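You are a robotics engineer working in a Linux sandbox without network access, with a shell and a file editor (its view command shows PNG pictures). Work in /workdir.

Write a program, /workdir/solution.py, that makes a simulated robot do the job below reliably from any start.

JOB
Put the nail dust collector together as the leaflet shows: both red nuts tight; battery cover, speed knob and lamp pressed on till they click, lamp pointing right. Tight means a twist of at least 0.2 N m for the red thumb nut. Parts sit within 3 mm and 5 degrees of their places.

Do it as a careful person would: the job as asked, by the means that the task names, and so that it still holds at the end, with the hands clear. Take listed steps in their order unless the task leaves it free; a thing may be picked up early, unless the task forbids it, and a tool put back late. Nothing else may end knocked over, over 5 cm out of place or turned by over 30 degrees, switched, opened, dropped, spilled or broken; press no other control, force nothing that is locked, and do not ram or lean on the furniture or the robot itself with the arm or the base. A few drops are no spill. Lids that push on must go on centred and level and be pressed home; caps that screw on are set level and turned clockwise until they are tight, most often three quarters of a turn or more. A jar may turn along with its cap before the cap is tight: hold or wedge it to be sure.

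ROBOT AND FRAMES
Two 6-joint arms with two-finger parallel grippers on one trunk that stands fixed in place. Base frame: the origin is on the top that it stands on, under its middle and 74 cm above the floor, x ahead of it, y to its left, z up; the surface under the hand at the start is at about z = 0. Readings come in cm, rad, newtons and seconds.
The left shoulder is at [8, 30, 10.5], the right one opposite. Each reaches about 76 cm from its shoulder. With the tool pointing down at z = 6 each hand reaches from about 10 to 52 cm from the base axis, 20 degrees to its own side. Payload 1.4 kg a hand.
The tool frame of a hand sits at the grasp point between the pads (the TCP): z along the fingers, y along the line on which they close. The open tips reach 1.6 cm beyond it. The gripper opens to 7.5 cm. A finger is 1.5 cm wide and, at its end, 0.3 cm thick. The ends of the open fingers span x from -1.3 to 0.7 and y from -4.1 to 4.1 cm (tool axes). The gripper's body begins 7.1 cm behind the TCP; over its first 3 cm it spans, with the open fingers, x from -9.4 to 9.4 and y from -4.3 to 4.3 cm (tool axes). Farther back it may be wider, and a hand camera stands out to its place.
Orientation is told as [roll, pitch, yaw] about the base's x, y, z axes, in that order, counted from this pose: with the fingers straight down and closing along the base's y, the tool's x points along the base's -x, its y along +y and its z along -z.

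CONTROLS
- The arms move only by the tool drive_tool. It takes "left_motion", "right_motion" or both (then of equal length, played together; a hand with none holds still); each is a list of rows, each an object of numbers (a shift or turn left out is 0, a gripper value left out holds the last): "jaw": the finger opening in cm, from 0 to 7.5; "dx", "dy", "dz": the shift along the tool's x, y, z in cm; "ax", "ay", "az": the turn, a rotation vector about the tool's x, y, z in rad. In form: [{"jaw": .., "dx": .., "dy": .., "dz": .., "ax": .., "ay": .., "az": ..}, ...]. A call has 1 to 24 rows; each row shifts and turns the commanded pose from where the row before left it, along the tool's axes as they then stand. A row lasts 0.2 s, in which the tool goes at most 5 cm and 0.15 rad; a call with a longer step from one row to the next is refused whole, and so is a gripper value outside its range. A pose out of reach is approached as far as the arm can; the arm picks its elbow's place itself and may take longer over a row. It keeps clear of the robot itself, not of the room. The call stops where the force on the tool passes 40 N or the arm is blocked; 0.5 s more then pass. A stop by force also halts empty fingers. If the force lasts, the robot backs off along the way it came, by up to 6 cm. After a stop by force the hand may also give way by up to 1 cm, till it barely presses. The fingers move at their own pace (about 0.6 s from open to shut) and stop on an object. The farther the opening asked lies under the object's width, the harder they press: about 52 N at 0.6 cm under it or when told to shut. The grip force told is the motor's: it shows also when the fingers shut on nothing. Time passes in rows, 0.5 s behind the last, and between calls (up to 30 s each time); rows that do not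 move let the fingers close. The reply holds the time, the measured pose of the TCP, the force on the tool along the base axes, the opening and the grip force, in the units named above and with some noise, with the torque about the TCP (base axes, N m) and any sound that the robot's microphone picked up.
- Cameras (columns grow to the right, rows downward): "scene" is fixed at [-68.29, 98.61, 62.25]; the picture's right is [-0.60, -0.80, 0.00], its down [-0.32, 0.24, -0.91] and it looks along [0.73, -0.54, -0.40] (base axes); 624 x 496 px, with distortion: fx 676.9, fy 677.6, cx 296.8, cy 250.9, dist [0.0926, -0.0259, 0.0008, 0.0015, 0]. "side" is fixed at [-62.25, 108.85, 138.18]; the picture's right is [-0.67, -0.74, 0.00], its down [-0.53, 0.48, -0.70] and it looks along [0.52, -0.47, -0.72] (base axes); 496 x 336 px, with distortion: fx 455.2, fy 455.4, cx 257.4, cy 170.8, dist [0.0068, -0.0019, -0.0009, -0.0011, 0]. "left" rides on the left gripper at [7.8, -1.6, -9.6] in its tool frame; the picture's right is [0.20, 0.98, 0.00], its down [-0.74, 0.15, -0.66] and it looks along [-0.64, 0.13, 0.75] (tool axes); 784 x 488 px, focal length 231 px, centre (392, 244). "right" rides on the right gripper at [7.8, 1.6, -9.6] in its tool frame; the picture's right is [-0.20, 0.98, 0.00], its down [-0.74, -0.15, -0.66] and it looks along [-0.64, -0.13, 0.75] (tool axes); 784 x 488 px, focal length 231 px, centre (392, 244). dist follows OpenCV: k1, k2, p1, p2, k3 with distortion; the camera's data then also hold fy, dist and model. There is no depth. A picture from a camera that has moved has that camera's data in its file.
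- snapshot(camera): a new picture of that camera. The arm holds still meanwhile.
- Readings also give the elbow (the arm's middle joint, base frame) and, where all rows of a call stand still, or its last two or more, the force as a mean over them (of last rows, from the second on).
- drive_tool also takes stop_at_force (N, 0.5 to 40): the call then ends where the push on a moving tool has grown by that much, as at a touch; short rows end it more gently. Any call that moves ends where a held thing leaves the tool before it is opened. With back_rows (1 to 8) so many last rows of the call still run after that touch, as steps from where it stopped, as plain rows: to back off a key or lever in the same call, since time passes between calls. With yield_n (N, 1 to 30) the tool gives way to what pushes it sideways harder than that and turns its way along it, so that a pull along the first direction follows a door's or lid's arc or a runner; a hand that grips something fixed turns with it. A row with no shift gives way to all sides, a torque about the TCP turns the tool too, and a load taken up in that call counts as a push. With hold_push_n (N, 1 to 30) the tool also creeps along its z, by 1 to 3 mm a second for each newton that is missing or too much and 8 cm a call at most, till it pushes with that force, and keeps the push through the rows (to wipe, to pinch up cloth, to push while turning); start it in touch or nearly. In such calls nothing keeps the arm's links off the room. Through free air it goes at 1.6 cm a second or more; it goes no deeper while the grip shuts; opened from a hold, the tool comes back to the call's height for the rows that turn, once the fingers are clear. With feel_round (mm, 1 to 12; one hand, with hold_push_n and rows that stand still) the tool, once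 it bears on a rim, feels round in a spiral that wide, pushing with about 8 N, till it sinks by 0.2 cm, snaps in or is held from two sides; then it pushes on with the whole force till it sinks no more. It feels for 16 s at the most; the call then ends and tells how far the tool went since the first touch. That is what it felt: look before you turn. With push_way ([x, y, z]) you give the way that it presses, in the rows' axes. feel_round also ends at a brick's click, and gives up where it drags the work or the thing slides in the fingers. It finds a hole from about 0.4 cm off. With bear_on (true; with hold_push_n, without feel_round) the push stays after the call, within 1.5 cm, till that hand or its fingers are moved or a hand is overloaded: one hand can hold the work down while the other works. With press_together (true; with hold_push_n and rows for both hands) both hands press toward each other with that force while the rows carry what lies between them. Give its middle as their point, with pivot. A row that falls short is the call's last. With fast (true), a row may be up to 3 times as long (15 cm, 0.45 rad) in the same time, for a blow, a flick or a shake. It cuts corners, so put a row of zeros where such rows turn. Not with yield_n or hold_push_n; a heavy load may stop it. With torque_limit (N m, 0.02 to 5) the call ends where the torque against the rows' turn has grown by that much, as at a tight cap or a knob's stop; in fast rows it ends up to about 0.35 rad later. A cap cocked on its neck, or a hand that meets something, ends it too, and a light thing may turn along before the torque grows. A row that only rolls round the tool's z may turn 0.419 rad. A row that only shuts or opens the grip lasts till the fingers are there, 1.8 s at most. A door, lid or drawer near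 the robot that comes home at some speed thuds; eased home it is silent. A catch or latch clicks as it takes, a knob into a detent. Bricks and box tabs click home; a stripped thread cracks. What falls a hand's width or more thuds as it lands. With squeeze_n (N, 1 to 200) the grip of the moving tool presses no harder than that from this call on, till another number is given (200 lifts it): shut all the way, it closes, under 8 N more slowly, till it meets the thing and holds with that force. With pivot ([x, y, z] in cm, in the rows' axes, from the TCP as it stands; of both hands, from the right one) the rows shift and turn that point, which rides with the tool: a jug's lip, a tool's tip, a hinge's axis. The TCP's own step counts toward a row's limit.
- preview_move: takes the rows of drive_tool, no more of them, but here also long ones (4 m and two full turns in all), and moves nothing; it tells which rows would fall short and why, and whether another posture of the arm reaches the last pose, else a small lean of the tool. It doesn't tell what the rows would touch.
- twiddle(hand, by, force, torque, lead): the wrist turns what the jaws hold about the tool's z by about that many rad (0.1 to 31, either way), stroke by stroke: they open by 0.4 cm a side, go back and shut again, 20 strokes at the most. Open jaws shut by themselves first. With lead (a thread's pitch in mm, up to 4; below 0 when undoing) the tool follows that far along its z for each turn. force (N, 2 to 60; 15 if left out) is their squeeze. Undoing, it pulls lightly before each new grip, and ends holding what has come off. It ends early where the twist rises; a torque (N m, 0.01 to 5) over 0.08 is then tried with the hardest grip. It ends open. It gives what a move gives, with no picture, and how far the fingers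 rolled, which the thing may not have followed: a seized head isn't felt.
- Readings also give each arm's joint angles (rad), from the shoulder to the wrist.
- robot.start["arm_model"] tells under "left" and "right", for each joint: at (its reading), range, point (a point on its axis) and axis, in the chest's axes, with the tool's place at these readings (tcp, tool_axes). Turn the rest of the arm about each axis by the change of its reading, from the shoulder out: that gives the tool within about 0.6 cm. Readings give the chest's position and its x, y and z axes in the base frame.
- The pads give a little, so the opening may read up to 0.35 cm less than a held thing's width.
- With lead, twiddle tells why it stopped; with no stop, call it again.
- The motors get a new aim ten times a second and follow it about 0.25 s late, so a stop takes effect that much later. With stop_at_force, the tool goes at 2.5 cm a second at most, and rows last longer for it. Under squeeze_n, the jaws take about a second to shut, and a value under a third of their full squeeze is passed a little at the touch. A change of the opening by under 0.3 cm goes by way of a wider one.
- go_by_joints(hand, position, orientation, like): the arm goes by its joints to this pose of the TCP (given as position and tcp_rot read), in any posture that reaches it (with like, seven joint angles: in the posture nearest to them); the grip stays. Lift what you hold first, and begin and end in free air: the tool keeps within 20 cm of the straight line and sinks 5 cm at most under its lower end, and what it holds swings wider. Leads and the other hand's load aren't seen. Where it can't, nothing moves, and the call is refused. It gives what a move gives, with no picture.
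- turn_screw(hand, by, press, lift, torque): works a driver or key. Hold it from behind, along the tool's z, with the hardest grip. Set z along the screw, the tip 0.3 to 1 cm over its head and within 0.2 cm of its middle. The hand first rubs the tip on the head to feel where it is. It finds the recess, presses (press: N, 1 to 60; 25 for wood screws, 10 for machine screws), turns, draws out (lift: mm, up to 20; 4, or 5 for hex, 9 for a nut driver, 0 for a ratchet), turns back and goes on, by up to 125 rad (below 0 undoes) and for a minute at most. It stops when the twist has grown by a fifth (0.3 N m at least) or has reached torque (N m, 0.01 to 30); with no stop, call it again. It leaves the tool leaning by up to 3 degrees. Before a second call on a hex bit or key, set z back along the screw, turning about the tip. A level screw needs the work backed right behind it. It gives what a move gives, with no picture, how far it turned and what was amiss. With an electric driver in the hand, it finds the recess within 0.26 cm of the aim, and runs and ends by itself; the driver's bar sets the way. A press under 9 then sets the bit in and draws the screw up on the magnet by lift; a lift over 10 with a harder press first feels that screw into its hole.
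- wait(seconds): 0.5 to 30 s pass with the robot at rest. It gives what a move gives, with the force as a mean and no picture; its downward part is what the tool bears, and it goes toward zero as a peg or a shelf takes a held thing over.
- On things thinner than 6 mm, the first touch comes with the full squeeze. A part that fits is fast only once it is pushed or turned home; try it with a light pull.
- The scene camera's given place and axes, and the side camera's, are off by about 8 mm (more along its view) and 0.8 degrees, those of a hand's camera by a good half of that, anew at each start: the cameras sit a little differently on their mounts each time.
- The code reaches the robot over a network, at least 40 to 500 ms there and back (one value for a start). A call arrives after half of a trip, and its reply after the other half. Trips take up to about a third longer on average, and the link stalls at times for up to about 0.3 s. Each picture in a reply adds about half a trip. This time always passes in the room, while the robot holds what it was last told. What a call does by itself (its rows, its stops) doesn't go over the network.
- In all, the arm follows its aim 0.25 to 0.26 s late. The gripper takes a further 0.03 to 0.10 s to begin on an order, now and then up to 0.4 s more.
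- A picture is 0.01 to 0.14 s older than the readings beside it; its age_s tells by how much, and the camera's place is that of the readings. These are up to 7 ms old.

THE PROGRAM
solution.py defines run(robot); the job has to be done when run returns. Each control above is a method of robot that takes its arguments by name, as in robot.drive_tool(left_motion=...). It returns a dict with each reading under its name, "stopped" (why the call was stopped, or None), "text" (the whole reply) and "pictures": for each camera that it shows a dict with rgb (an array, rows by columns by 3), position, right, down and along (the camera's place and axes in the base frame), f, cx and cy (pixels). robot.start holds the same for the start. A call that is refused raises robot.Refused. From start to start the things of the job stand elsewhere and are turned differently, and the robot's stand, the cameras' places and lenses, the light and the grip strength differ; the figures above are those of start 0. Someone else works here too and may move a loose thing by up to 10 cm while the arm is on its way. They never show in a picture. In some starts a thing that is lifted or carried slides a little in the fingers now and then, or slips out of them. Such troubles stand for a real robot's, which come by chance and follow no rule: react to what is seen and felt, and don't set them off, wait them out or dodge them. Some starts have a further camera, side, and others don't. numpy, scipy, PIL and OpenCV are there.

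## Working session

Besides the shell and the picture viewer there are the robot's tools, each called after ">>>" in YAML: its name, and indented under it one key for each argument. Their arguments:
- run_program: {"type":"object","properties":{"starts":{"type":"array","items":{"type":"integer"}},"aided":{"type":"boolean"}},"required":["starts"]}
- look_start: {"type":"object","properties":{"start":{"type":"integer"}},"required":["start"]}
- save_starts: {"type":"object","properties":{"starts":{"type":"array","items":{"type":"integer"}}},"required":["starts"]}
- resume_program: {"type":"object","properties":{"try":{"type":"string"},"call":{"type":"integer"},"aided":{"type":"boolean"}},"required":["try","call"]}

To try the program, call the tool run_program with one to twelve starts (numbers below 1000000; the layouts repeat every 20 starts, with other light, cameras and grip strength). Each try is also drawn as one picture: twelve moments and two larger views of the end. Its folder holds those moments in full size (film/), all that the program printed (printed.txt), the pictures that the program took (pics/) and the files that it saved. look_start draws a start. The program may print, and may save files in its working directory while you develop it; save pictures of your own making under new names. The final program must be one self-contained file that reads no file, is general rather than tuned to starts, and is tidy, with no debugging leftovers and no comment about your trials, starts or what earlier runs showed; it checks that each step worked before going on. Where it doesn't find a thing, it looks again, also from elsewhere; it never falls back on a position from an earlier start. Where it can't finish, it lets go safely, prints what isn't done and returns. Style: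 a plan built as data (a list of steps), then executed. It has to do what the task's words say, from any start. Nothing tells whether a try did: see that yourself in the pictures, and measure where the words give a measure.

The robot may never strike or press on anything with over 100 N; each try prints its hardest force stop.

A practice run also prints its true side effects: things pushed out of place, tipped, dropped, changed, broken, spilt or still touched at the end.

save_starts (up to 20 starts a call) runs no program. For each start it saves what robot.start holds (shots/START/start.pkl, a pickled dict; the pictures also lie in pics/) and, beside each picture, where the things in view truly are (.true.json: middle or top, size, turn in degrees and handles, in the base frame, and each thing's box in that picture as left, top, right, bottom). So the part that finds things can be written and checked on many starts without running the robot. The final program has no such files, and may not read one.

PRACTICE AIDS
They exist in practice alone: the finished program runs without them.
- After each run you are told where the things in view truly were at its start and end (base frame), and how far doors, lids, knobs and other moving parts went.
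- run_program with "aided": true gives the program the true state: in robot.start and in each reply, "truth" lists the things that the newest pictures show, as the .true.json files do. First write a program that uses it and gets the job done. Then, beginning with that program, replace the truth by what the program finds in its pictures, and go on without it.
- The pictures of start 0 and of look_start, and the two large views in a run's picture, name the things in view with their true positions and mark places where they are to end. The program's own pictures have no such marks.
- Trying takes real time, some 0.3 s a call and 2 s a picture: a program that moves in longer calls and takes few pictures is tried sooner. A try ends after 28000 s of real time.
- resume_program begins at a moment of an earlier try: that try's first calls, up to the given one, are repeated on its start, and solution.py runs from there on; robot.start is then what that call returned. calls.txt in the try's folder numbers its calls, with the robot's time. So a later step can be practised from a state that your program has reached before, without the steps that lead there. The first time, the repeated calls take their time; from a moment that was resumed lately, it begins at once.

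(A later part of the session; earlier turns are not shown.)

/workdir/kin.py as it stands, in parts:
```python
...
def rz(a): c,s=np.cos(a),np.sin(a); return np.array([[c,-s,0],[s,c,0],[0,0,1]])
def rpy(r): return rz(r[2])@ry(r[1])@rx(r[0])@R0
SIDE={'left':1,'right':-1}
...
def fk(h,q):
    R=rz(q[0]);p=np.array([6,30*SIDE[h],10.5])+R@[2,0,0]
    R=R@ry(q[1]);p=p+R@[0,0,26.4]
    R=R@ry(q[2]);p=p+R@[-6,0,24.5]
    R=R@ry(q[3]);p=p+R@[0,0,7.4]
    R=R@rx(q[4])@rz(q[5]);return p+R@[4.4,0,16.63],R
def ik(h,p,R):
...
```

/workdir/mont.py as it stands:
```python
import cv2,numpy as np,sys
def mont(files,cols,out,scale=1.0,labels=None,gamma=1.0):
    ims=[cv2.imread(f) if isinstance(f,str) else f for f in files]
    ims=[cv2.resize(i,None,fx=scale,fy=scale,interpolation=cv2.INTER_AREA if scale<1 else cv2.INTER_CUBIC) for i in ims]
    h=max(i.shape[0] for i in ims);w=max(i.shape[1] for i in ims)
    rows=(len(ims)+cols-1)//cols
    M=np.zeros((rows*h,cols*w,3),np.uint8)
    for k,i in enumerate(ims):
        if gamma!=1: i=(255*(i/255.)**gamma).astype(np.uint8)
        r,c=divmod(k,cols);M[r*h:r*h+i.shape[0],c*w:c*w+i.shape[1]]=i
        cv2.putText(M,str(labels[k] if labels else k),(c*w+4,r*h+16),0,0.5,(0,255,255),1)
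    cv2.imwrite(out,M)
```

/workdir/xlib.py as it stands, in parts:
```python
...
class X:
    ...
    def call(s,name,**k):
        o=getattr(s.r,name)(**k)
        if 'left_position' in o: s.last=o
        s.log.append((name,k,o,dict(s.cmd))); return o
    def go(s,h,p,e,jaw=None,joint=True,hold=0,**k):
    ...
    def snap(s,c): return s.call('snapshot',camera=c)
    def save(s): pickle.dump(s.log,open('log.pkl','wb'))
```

View /workdir/v/b.png

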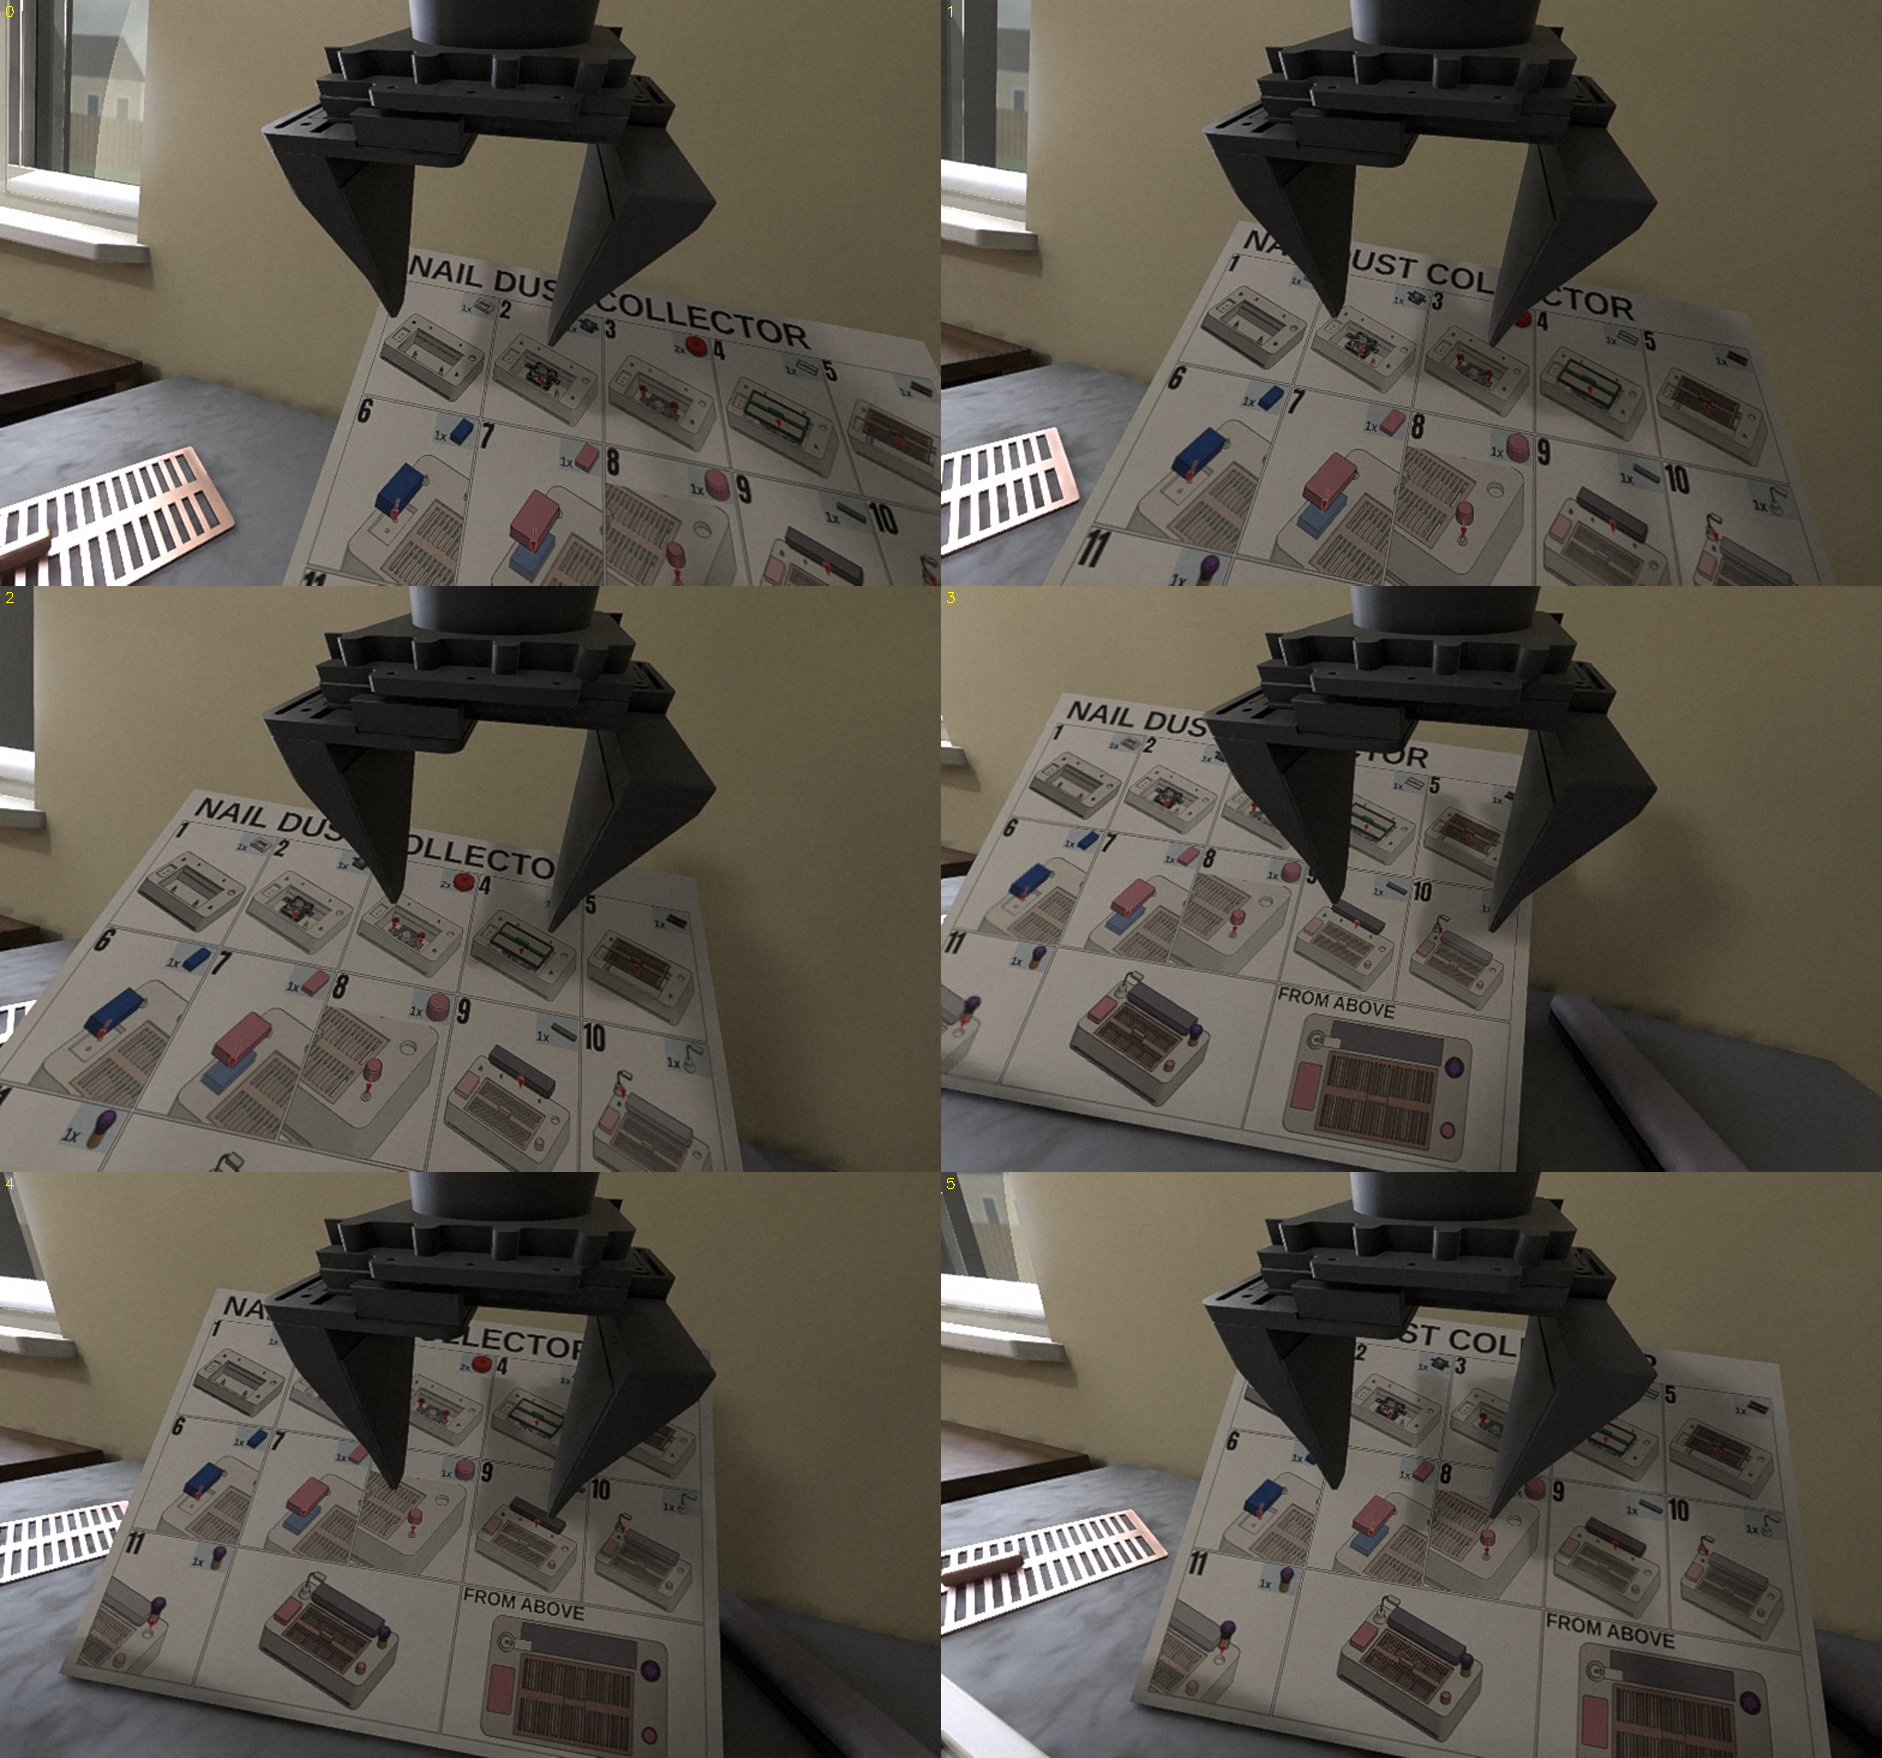

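```bash
cd /workdir; cat >> mont.py <<'E'
import pickle
def snaps(run):
    import glob
    d=glob.glob(f'/workdir/runs/{run:03d}_*')[0]
    L=pickle.load(open(d+'/log.pkl','rb'))
    return [list(e[2]['pictures'].values())[0] for e in L if e[0]=='snapshot']
def up(p): return p['rgb'][::-1,::-1,::-1].copy()
E
python3 -c "
from mont import *
P=[up(p) for p in snaps(3)]
mont([P[i] for i in (16,17,18,19)],2,'v/b.png',scale=1.0)
"
```

```text
(no output)
```

View /workdir/v/b.png

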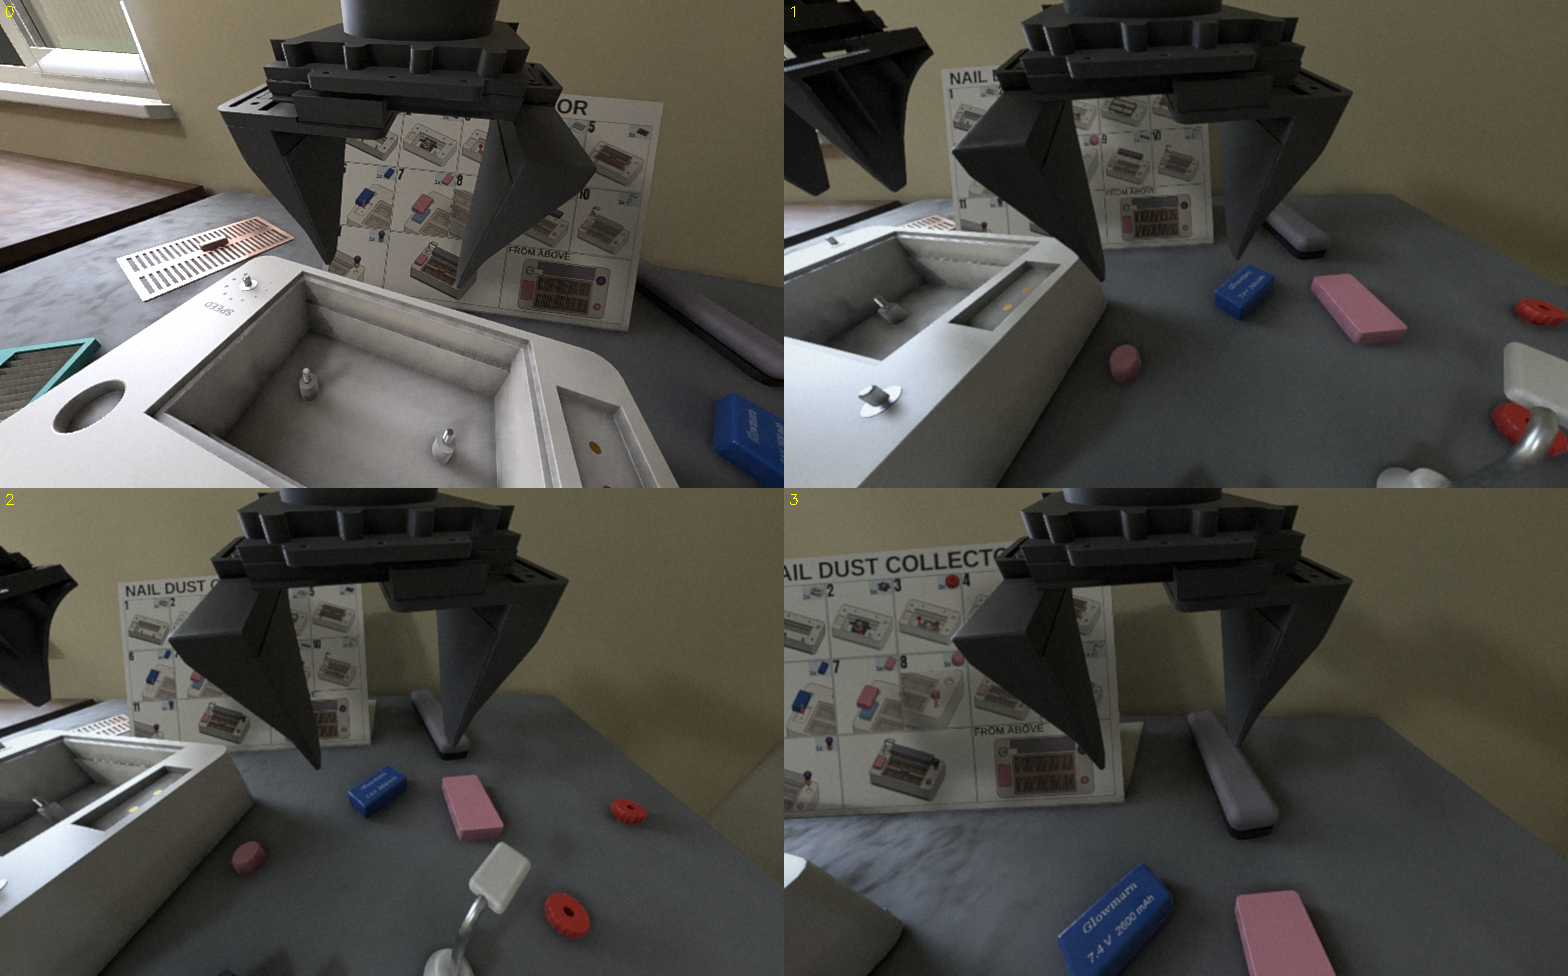

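```bash
cd /workdir; python3 -c "
from mont import *
from kin import *
ims=[]
for h in ('left','right'):
    acc=0
    for s in range(20):
        d=pickle.load(open(f'shots/{s}/start.pkl','rb'));p=d['pictures'][h]
        R=rpy(d[h+'_tcp_rot'])
        if s<5: print(h,s,(R.T@(p['position']-d[h+'_position'])).round(2),(R.T@p['right']).round(3),(R.T@p['along']).round(3),p['f'],p['cx'],p['cy'],list(p))
        g=cv2.GaussianBlur(np.log(up(p).astype(np.float32).mean(2)+10),(0,0),0.8)
        acc=acc+np.minimum(np.hypot(cv2.Sobel(g,-1,1,0),cv2.Sobel(g,-1,0,1)),1)
    ims.append(cv2.cvtColor(np.clip(acc*22,0,255).astype(np.uint8)[:330,150:640],cv2.COLOR_GRAY2BGR))
mont(ims,2,'v/a.png',scale=1.3)
P=[up(p) for p in snaps(3)]
mont([P[16][240:,20:700]],1,'v/b.png',scale=2.4)
"
```

```text
left 0 [ 7.85 -1.73 -9.69] [ 0.202  0.979 -0.   ] [-0.642  0.133  0.755] 230.6 392.0 244.0 ['position', 'right', 'down', 'along', 'f', 'cx', 'cy', 'age_s', 'rgb']
left 1 [ 7.9  -1.52 -9.68] [0.203 0.979 0.001] [-0.644  0.133  0.753] 230.6 392.0 244.0 ['position', 'right', 'down', 'along', 'f', 'cx', 'cy', 'age_s', 'rgb']
left 2 [ 7.84 -1.7  -9.66] [0.202 0.979 0.   ] [-0.644  0.133  0.753] 230.6 392.0 244.0 ['position', 'right', 'down', 'along', 'f', 'cx', 'cy', 'age_s', 'rgb']
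left 3 [ 7.72 -1.6  -9.7 ] [0.201 0.98  0.   ] [-0.643  0.132  0.754] 230.6 392.0 244.0 ['position', 'right', 'down', 'along', 'f', 'cx', 'cy', 'age_s', 'rgb']
left 4 [ 7.82 -1.68 -9.64] [ 0.203  0.979 -0.001] [-0.641  0.133  0.756] 230.6 392.0 244.0 ['position', 'right', 'down', 'along', 'f', 'cx', 'cy', 'age_s', 'rgb']
right 0 [ 7.84  1.61 -9.74] [-0.204  0.979 -0.   ] [-0.642 -0.133  0.755] 230.6 392.0 244.0 ['position', 'right', 'down', 'along', 'f', 'cx', 'cy', 'age_s', 'rgb']
right 1 [ 7.83  1.66 -9.72] [-0.204  0.979  0.   ] [-0.643 -0.134  0.754] 230.6 392.0 244.0 ['position', 'right', 'down', 'along', 'f', 'cx', 'cy', 'age_s', 'rgb']
right 2 [ 7.8   1.6  -9.76] [-0.204  0.979 -0.001] [-0.642 -0.133  0.755] 230.6 392.0 244.0 ['position', 'right', 'down', 'along', 'f', 'cx', 'cy', 'age_s', 'rgb']
right 3 [ 7.8   1.63 -9.72] [-0.204  0.979  0.   ] [-0.643 -0.134  0.754] 230.6 392.0 244.0 ['position', 'right', 'down', 'along', 'f', 'cx', 'cy', 'age_s', 'rgb']
right 4 [ 7.85  1.61 -9.69] [-0.203  0.979  0.   ] [-0.642 -0.133  0.755] 230.6 392.0 244.0 ['position', 'right', 'down', 'along', 'f', 'cx', 'cy', 'age_s', 'rgb']
```

View /workdir/v/a.png

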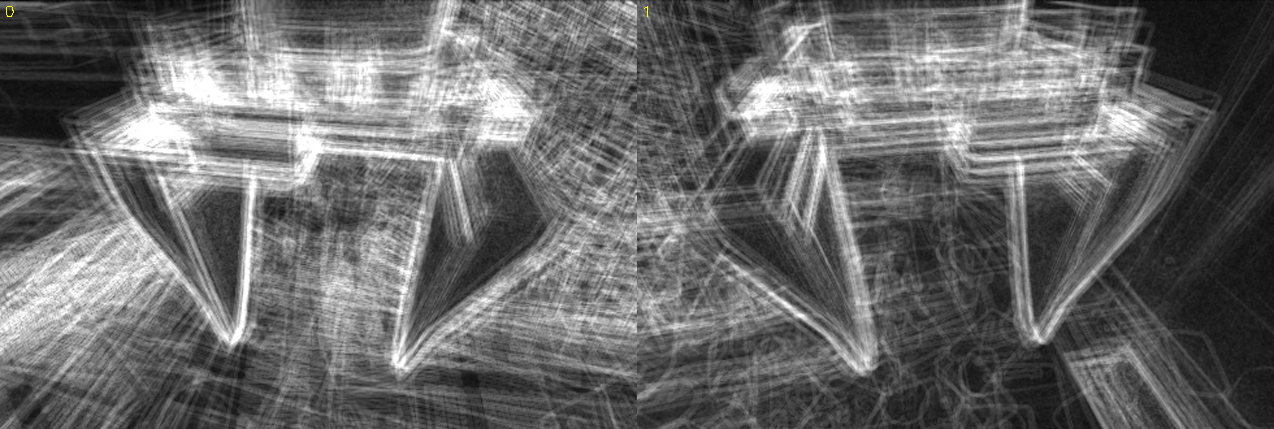

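View /workdir/v/b.png

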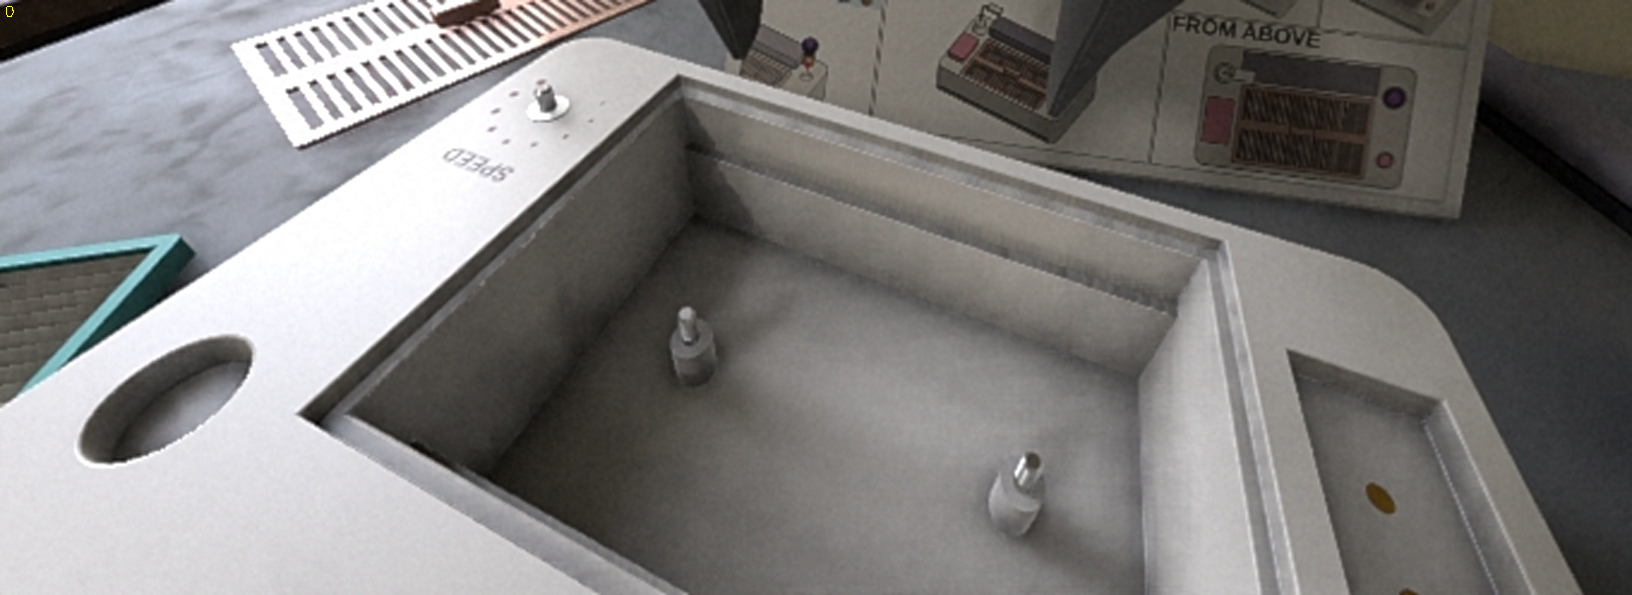

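```bash
cd /workdir; cat > x1.py <<'E'
HP=np.array([[0,4.1,1.6],[0,-4.1,1.6],[-9.4,4.5,-7],[-9.4,-4.5,-7],[9.5,3,-8],[9.5,-3,-8],[0,6,-6],[0,-6,-6],[-14,0,-14]])
def run(robot):
    x=X(robot);rng=np.random.default_rng(1)
    T={t['name']:t for t in robot.start['truth']}
    H=np.array(T['dust collector housing']['centre']);H[2]=8.6
    for h in ('left','right'):
        sg=SIDE[h]
        p,R=x.cmd[h];q=ik(h,p,R);q[1]=0.1;q[2]=1.45;q[3]=1.3;x.go(h,*fk(h,q))
        q[0]=0;q[5]=0;q[4]=0;x.go(h,*fk(h,q))
    for h in ('left','right'):
        home=x.cmd[h];sg=SIDE[h]
        Q=[]
        while len(Q)<36:
            q=rng.uniform([-1.7,-.5,.5,.3,-.5,-1.9],[1.7,1.2,2.4,1.48,.5,1.9]);p,R=fk(h,q)
            P=HP@R.T+p
            if P[:,2].min()<11.8 or P[:,0].max()>47 or P[:,0].min()<9 or (sg*P[:,1]).min()<-12 or p[2]>22: continue
            c=p+R@[7.8,-1.6*sg,-9.6];d=R.T@(H-c);n=np.linalg.norm(d);d/=n
            if n>30 or d@[-.3,.1*sg,.95]<.86 or d[0]<-.62: continue
            Q.append(q)
        cur=ik(h,*home)
        while Q:
            i=np.argmin([np.linalg.norm(a-cur) for a in Q]);q=Q.pop(i)
            if min((HP@fk(h,cur+(q-cur)*t)[1].T+fk(h,cur+(q-cur)*t)[0])[:,2].min() for t in np.linspace(0,1,9))<11: continue
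            cur=q;x.go(h,*fk(h,q),hold=1);x.snap(h)
        x.go(h,*home)
        x.go(h,*fk(h,np.array([0.5*sg,0,1.3,0.9,0,0])))
        for j in (7.5,6.5,5.5,4.5,3.5,2.5,1.5,0.7,0):
            x.call('drive_tool',**{h+'_motion':[{'jaw':j},{}]});x.snap(h)
    x.save()
E
cat kin.py xlib.py x1.py > solution.py; sed -i 's/^    def save(s): .*/    def save(s):\n        pickle.dump(s.log,open("log.pkl","wb")); pickle.dump(s.r.start,open("start.pkl","wb")); print(" "*2500)/' xlib.py; cat kin.py xlib.py x1.py > solution.py
```

```text
(no output)
```

>>> run_program:
  starts: [9,18,11]
  aided: true

```text
start 9: the program ran to its end; ended at 252 s after 190 calls; force stops 0; side effects: none; picture: runs/004_start9/film.png
truly, at the start (base frame, cm): dust collector housing middle [23.8, 4.2, 4.8], turned -4.0 degrees; fan unit middle [20.5, -29.4, 2.0], turned -89.0 degrees; pleated filter middle [30.5, 32.1, 1.3], turned -52.0 degrees; metal grille middle [58.2, 33.1, 0.9], turned 172.0 degrees; battery pack middle [31.0, -16.1, 1.2], turned -88.0 degrees; dust brush middle [34.0, -48.6, 3.4], turned -156.0 degrees; wrist rest middle [48.6, -35.6, 1.7], turned -94.0 degrees; red thumb nut middle [46.4, 8.0, 0.8], turned 6.0 degrees; red thumb nut middle [60.8, -29.5, 0.8], turned 23.0 degrees; battery cover middle [34.6, -40.3, 0.9], turned -78.0 degrees; speed knob middle [39.4, -31.8, 0.9], turned -64.0 degrees; clip-on lamp middle [20.4, -49.1, 4.9], turned -37.0 degrees; dust collector leaflet middle [62.7, 0.7, 13.3], turned -89.0 degrees
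truly, at the end (base frame, cm): dust collector housing middle [23.8, 4.2, 4.8], turned -4.0 degrees; fan unit middle [20.5, -29.4, 2.0], turned -89.0 degrees; pleated filter middle [30.5, 32.1, 1.3], turned -52.0 degrees; metal grille middle [58.2, 33.1, 0.9], turned 172.0 degrees; battery pack middle [31.0, -16.1, 1.2], turned -88.0 degrees; dust brush middle [34.0, -48.6, 3.4], turned -156.0 degrees; wrist rest middle [48.6, -35.6, 1.7], turned -94.0 degrees; red thumb nut middle [46.4, 8.0, 0.8], turned 6.0 degrees; red thumb nut middle [60.8, -29.5, 0.8], turned 23.0 degrees; battery cover middle [34.6, -40.3, 0.9], turned -78.0 degrees; speed knob middle [39.4, -31.8, 0.9], turned -64.0 degrees; clip-on lamp middle [20.4, -49.1, 4.9], turned -37.0 degrees

start 18: the program ran to its end; ended at 254 s after 188 calls; force stops 0; side effects: none; picture: runs/004_start18/film.png
truly, at the start (base frame, cm): dust collector housing middle [27.5, 0.3, 4.8], turned 160.0 degrees; fan unit middle [19.6, -27.4, 2.0], turned -104.0 degrees; pleated filter middle [24.8, 26.8, 1.3], turned -163.0 degrees; metal grille middle [51.2, 34.0, 0.9], turned -8.0 degrees; battery pack middle [17.0, -42.9, 1.2], turned 100.0 degrees; dust brush middle [33.6, -26.0, 3.4], turned -28.0 degrees; wrist rest middle [59.0, -36.7, 1.7], turned -121.0 degrees; red thumb nut middle [34.9, -48.0, 0.8], turned -50.0 degrees; red thumb nut middle [45.7, -23.2, 0.8], turned -1.0 degrees; battery cover middle [43.0, -39.7, 0.9], turned 100.0 degrees; speed knob middle [30.2, -35.9, 0.9], turned 21.0 degrees; clip-on lamp middle [44.0, -53.7, 4.9], turned -99.0 degrees; dust collector leaflet middle [61.5, -0.3, 13.3], turned -93.0 degrees; sealed red polish bottle middle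 [-17.4, -52.3, 3.6], turned -180.0 degrees; sealed teal polish bottle middle [-17.4, -59.3, 3.6], turned -169.0 degrees
truly, at the end (base frame, cm): dust collector housing middle [27.5, 0.3, 4.8], turned 160.0 degrees; fan unit middle [19.6, -27.4, 2.0], turned -104.0 degrees; pleated filter middle [24.8, 26.8, 1.3], turned -163.0 degrees; metal grille middle [51.2, 34.0, 0.9], turned -8.0 degrees; battery pack middle [17.0, -42.9, 1.2], turned 100.0 degrees; dust brush middle [33.6, -26.0, 3.4], turned -28.0 degrees; wrist rest middle [59.0, -36.7, 1.7], turned -121.0 degrees; red thumb nut middle [34.9, -48.0, 0.8], turned -50.0 degrees; red thumb nut middle [45.7, -23.2, 0.8], turned -1.0 degrees; battery cover middle [43.0, -39.7, 0.9], turned 100.0 degrees; speed knob middle [30.2, -35.9, 0.9], turned 21.0 degrees; clip-on lamp middle [44.0, -53.7, 4.9], turned -99.0 degrees

start 11: the program ran to its end; ended at 241 s after 191 calls; force stops 0; side effects: none; picture: runs/004_start11/film.png
truly, at the start (base frame, cm): dust collector housing middle [36.3, -7.2, 4.8], turned -95.0 degrees; fan unit middle [22.0, -34.5, 2.0], turned 13.0 degrees; pleated filter middle [26.5, 31.8, 1.3], turned -100.0 degrees; metal grille middle [56.6, 24.6, 0.9], turned -180.0 degrees; battery pack middle [59.0, -50.4, 1.2], turned -135.0 degrees; dust brush middle [35.8, -31.6, 3.4], turned -78.0 degrees; wrist rest middle [48.7, -39.2, 1.7], turned -91.0 degrees; red thumb nut middle [16.2, -15.7, 0.8], turned -14.0 degrees; red thumb nut middle [27.5, -60.6, 0.8], turned 177.0 degrees; battery cover middle [28.2, -49.5, 0.9], turned -67.0 degrees; speed knob middle [41.8, -38.1, 0.9], turned -79.0 degrees; clip-on lamp middle [39.6, -53.7, 4.9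], turned 78.0 degrees; dust collector leaflet middle [63.0, -8.2, 13.3], turned -91.0 degrees
truly, at the end (base frame, cm): dust collector housing middle [36.3, -7.2, 4.8], turned -95.0 degrees; fan unit middle [22.0, -34.5, 2.0], turned 13.0 degrees; pleated filter middle [26.5, 31.8, 1.3], turned -100.0 degrees; metal grille middle [56.6, 24.6, 0.9], turned -180.0 degrees; battery pack middle [59.0, -50.4, 1.2], turned -135.0 degrees; dust brush middle [35.8, -31.6, 3.4], turned -78.0 degrees; wrist rest middle [48.7, -39.2, 1.7], turned -91.0 degrees; red thumb nut middle [16.2, -15.7, 0.8], turned -14.0 degrees; red thumb nut middle [27.5, -60.6, 0.8], turned 177.0 degrees; battery cover middle [28.2, -49.5, 0.9], turned -67.0 degrees; speed knob middle [41.8, -38.1, 0.9], turned -79.0 degrees; clip-on lamp middle [39.6, -53.7, 4.9], turned 78.0 degrees
```

```bash
cd /workdir; ls runs; grep -h "\['" runs/00[456]*/printed.txt | cut -c1-300 | head
```

```text
002_start0
003_start0
004_start11
004_start18
004_start9
```

```bash
cd /workdir; df -h . | tail -1; cat >> mont.py <<'E'
def load(run,start):
    d=f'/workdir/runs/{run:03d}_start{start}'
    L=pickle.load(open(d+'/log.pkl','rb'));S=pickle.load(open(d+'/start.pkl','rb'))
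    out=[];last=S;prev=S
    for e in L:
        if 'left_position' in e[2]: prev=last;last=e[2]
        if e[0]=='snapshot':
            c=e[1]['camera'];p=dict(e[2]['pictures'][c]);p['cam']=c;p['read']=last;p['prev']=prev;p['truth']=e[2].get('truth');p['cmd']=e[3];out.append(p)
    return out,S
E
python3 -c "
from mont import *
P,S=load(4,9);print(len(P))
idx=list(range(0,36,4))+list(range(46,80,5))
mont([up(P[i]) for i in idx],4,'v/a.png',scale=.5,labels=idx)
"
```

```text
/dev/vda        252G  2.0G   80G   3% /
90
```

View /workdir/v/a.png

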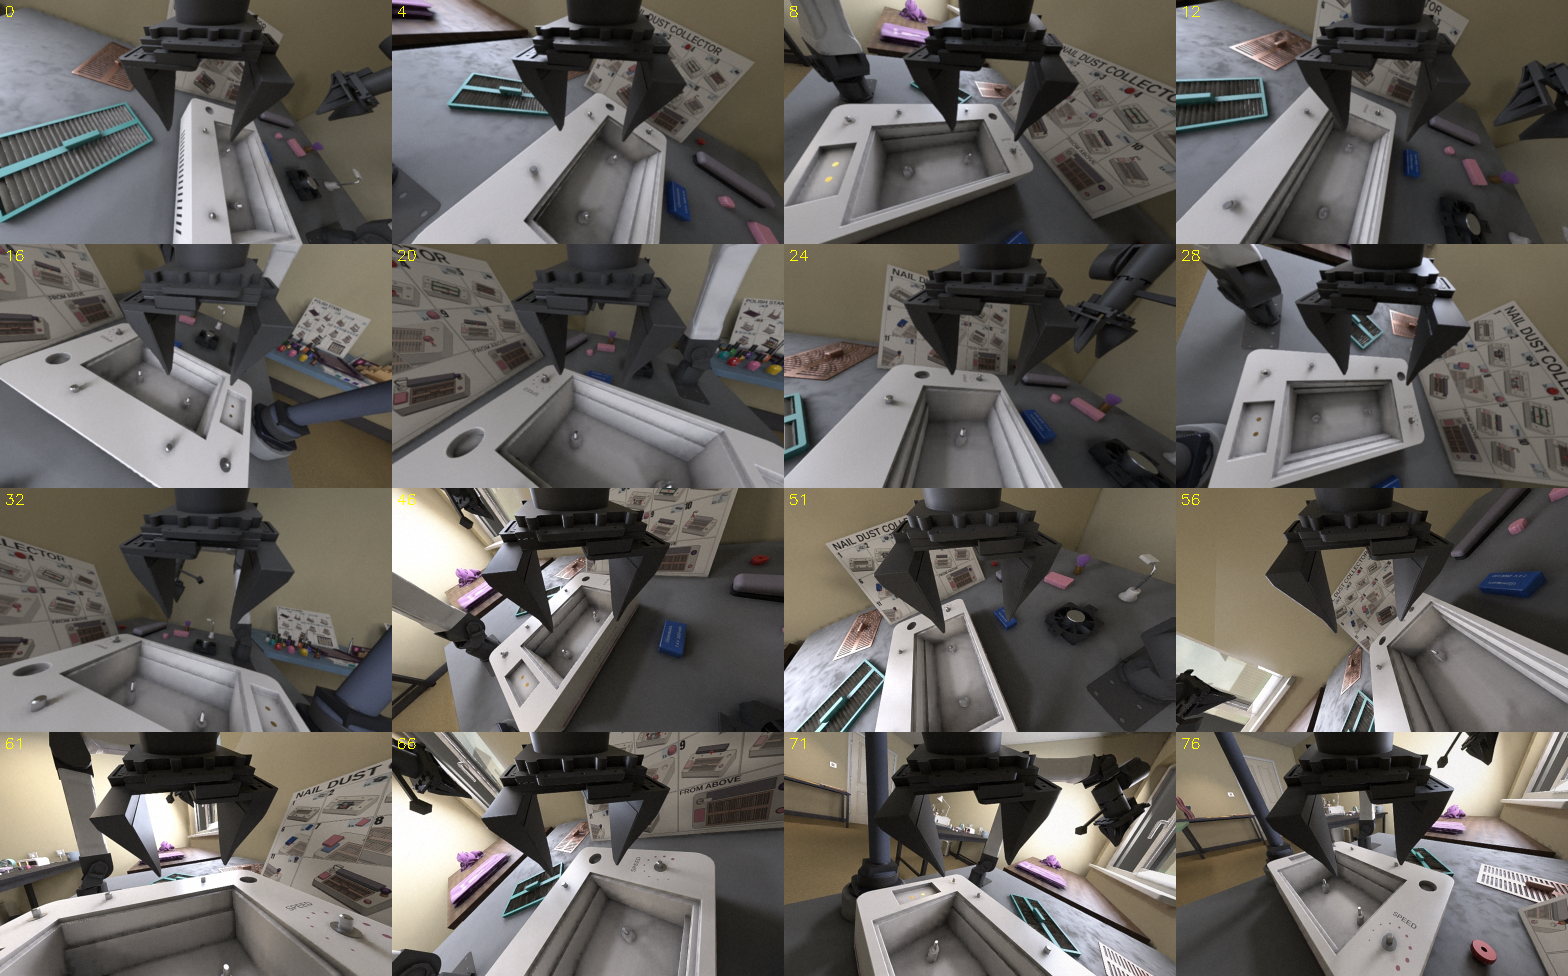

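```bash
cd /workdir; cat >> mont.py <<'E'
def zoom(p,x0,y0,x1,y1,k,step=20,gamma=1.0):
    im=(up(p) if isinstance(p,dict) else p)[y0:y1,x0:x1]
    im=cv2.resize(im,None,fx=k,fy=k,interpolation=cv2.INTER_CUBIC)
    if gamma!=1: im=(255*(im/255.)**gamma).astype(np.uint8)
    for x in range((x0//step+1)*step,x1,step):
        u=int((x-x0+.5)*k);cv2.line(im,(u,0),(u,6),(0,255,255));cv2.putText(im,str(x),(u-12,18),0,.38,(0,255,255))
        for y in range((y0//step+1)*step,y1,step): cv2.circle(im,(u,int((y-y0+.5)*k)),1,(0,255,0),-1)
    for y in range((y0//step+1)*step,y1,step):
        u=int((y-y0+.5)*k);cv2.putText(im,str(y),(0,u+4),0,.38,(0,255,255))
    return im
E
python3 -c "
from mont import *
P,S=load(4,9)
cv2.imwrite('v/a.png',zoom(P[28],60,190,520,488,3))
"
```

```text
(no output)
```

View /workdir/v/a.png

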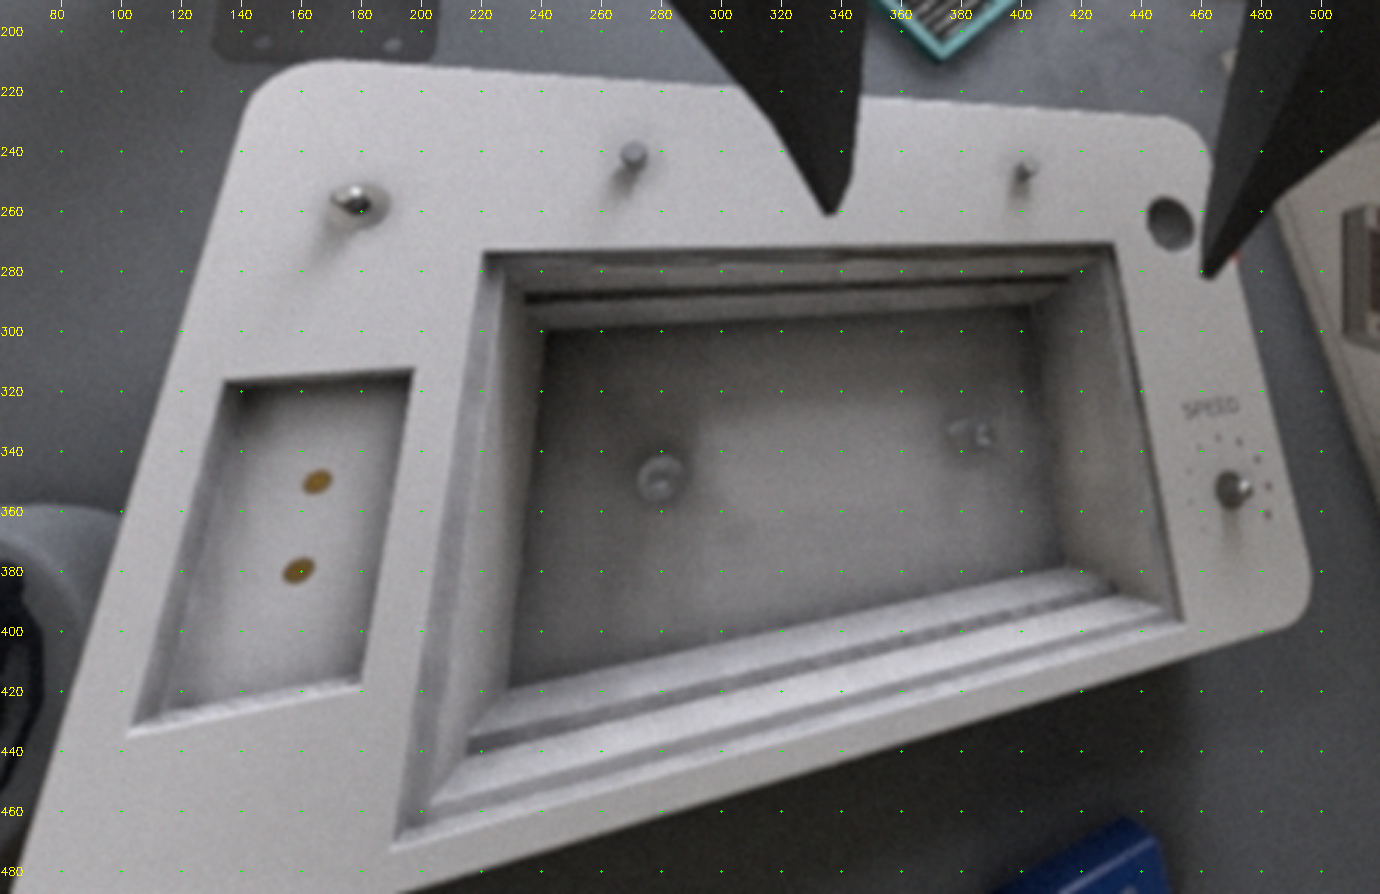

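```bash
cd /workdir; python3 -c "
from mont import *
from kin import *
np.set_printoptions(precision=2,suppress=True)
P,S=load(4,9);p=P[28]
def px(u,v): return np.array([783-(60+u/3-.5),487-(190+v/3-.5),1.])
ln=[np.cross(px(*a),px(*b)) for a,b in [((350,60),(1160,117)),((1212,165),(1311,570)),((1280,630),(400,892)),((245,110),(12,885))]]
C=np.array([np.cross(ln[i],ln[(i+1)%4]) for i in range(4)]);C=C[:,:2]/C[:,2:]
O=np.array([[16.6,10,0],[16.6,-10,0],[-16.6,-10,0],[-16.6,10,0.]])
K=np.array([[230.6,0,391.5],[0,230.6,243.5],[0,0,1]])
ok,r,t=cv2.solvePnP(O,C,K,None);R=cv2.Rodrigues(r)[0];c=(-R.T@t).ravel()
print(cv2.projectPoints(O,r,t,K,None)[0][:,0]-C)
H=rz(np.radians(-4));print(H@c+[23.8,4.2,8.6],p['position'],np.degrees(Rot.from_matrix(H@R.T@np.array([p['right'],p['down'],p['along']])).as_rotvec()))
def bp(u,v,z=0):
    d=R.T@np.linalg.inv(K)@px(u,v);return c+d*(z-c[2])/d[2]
for n,a in dict(reb=[(483,252),(1113,242),(1184,621),(391,848)],bay=[(223,381),(415,368),(360,685),(128,737)],lamp=[(358,205),(390,205)],pins=[(635,160),(1018,174)],hole=[(1170,224),(1147,218)],shaft=[(1231,490)]).items(): print(n,[bp(*x)[:2] for x in a])
for z in (-5,-6,-7,-8): print(z,[bp(*x,z)[:2] for x in [(545,332),(1030,305),(1065,568),(510,690),(660,480),(965,434)]])
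for z in (-2,-3,-4): print(z,[bp(*x,z)[:2] for x in [(525,293),(1072,275),(1118,592),(467,755),(470,737)]])
for z in (-1,-1.5,-2): print(z,[bp(*x,z)[:2] for x in [(317,481),(298,571)]])
"

```

```text
[[-0.57 -0.73]
 [-0.09  0.6 ]
 [ 0.14  0.15]
 [ 0.19 -0.27]]
[18.71  2.36 31.93] [18.47  2.63 31.56] [0.03 1.81 4.71]
reb [array([-10.68,   4.16]), array([10.49,  4.24]), array([10.59, -9.02]), array([-10.7,  -9.2])]
bay [array([-15.53,   1.01]), array([-11.78,   1.02]), array([-11.76,  -5.99]), array([-15.51,  -6.08])]
lamp [array([-13.71,   5.54]), array([-13.01,   5.55])]
pins [array([-6.99,  7.15]), array([6.63, 7.08])]
hole [array([13.49,  5.  ]), array([12.38,  5.27])]
shaft [array([13.69, -5.39])]
-5 [array([-9.78,  2.64]), array([8.83, 2.73]), array([ 8.84, -7.7 ]), array([-9.63, -7.71]), array([-5.93, -2.55]), array([ 5.17, -2.31])]
-6 [array([-9.96,  2.81]), array([9.31, 2.91]), array([ 9.32, -7.9 ]), array([-9.79, -7.91]), array([-5.97, -2.56]), array([ 5.53, -2.31])]
-7 [array([-10.13,   2.99]), array([9.8 , 3.08]), array([ 9.81, -8.09]), array([-9.96, -8.1 ]), array([-6.  , -2.58]), array([ 5.88, -2.32])]
-8 [array([-10.3 ,   3.16]), array([10.28,  3.26]), array([10.3 , -8.29]), array([-10.12,  -8.3 ]), array([-6.04, -2.59]), array([ 6.24, -2.32])]
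-2 [array([-9.93,  3.37]), array([9.5 , 3.38]), array([ 9.36, -8.22]), array([-9.9 , -8.32]), array([-9.89, -7.96])]
-3 [array([-10.12,   3.59]), array([10.07,  3.6 ]), array([ 9.92, -8.45]), array([-10.1 ,  -8.57]), array([-10.08,  -8.18])]
-4 [array([-10.32,   3.81]), array([10.64,  3.82]), array([10.49, -8.69]), array([-10.3 ,  -8.81]), array([-10.28,  -8.41])]
-1 [array([-13.68,  -1.49]), array([-13.67,  -3.49])]
-1.5 [array([-13.86,  -1.47]), array([-13.85,  -3.52])]
-2 [array([-14.04,  -1.46]), array([-14.03,  -3.54])]
```

```bash
cd /workdir; python3 -c "
from mont import *
ims=[]
for s in (9,18,11):
    P,S=load(4,s)
    for h in ('left','right'):
        Q=[p for p in P if p['cam']==h]
        print(s,h,[p['read'][h+'_finger_gap'] for p in Q[-9:]])
        ims.append(np.mean([up(p) for p in Q[:-9]],0).astype(np.uint8))
        ims.append(up(Q[-4]))
np.save('v/g.npy',ims)
mont([i[:320,190:600] for i in ims],4,'v/a.png',scale=.9,gamma=.6)
mont([zoom(ims[2],160,0,600,300,3.6,gamma=.55)],1,'v/b.png')
"

```

```text
9 left [7.49, 6.51, 5.49, 4.51, 3.5, 2.48, 1.5, 0.59, 0.0]
9 right [7.49, 6.51, 5.49, 4.51, 3.5, 2.48, 1.5, 0.59, 0.0]
18 left [7.5, 6.5, 5.5, 4.5, 3.5, 2.5, 1.5, 0.6, 0.0]
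18 right [7.5, 6.5, 5.5, 4.5, 3.5, 2.5, 1.5, 0.6, 0.0]
11 left [7.49, 6.5, 5.5, 4.51, 3.49, 2.5, 1.5, 0.61, 0.0]
11 right [7.49, 6.5, 5.5, 4.51, 3.49, 2.5, 1.5, 0.61, 0.0]
```

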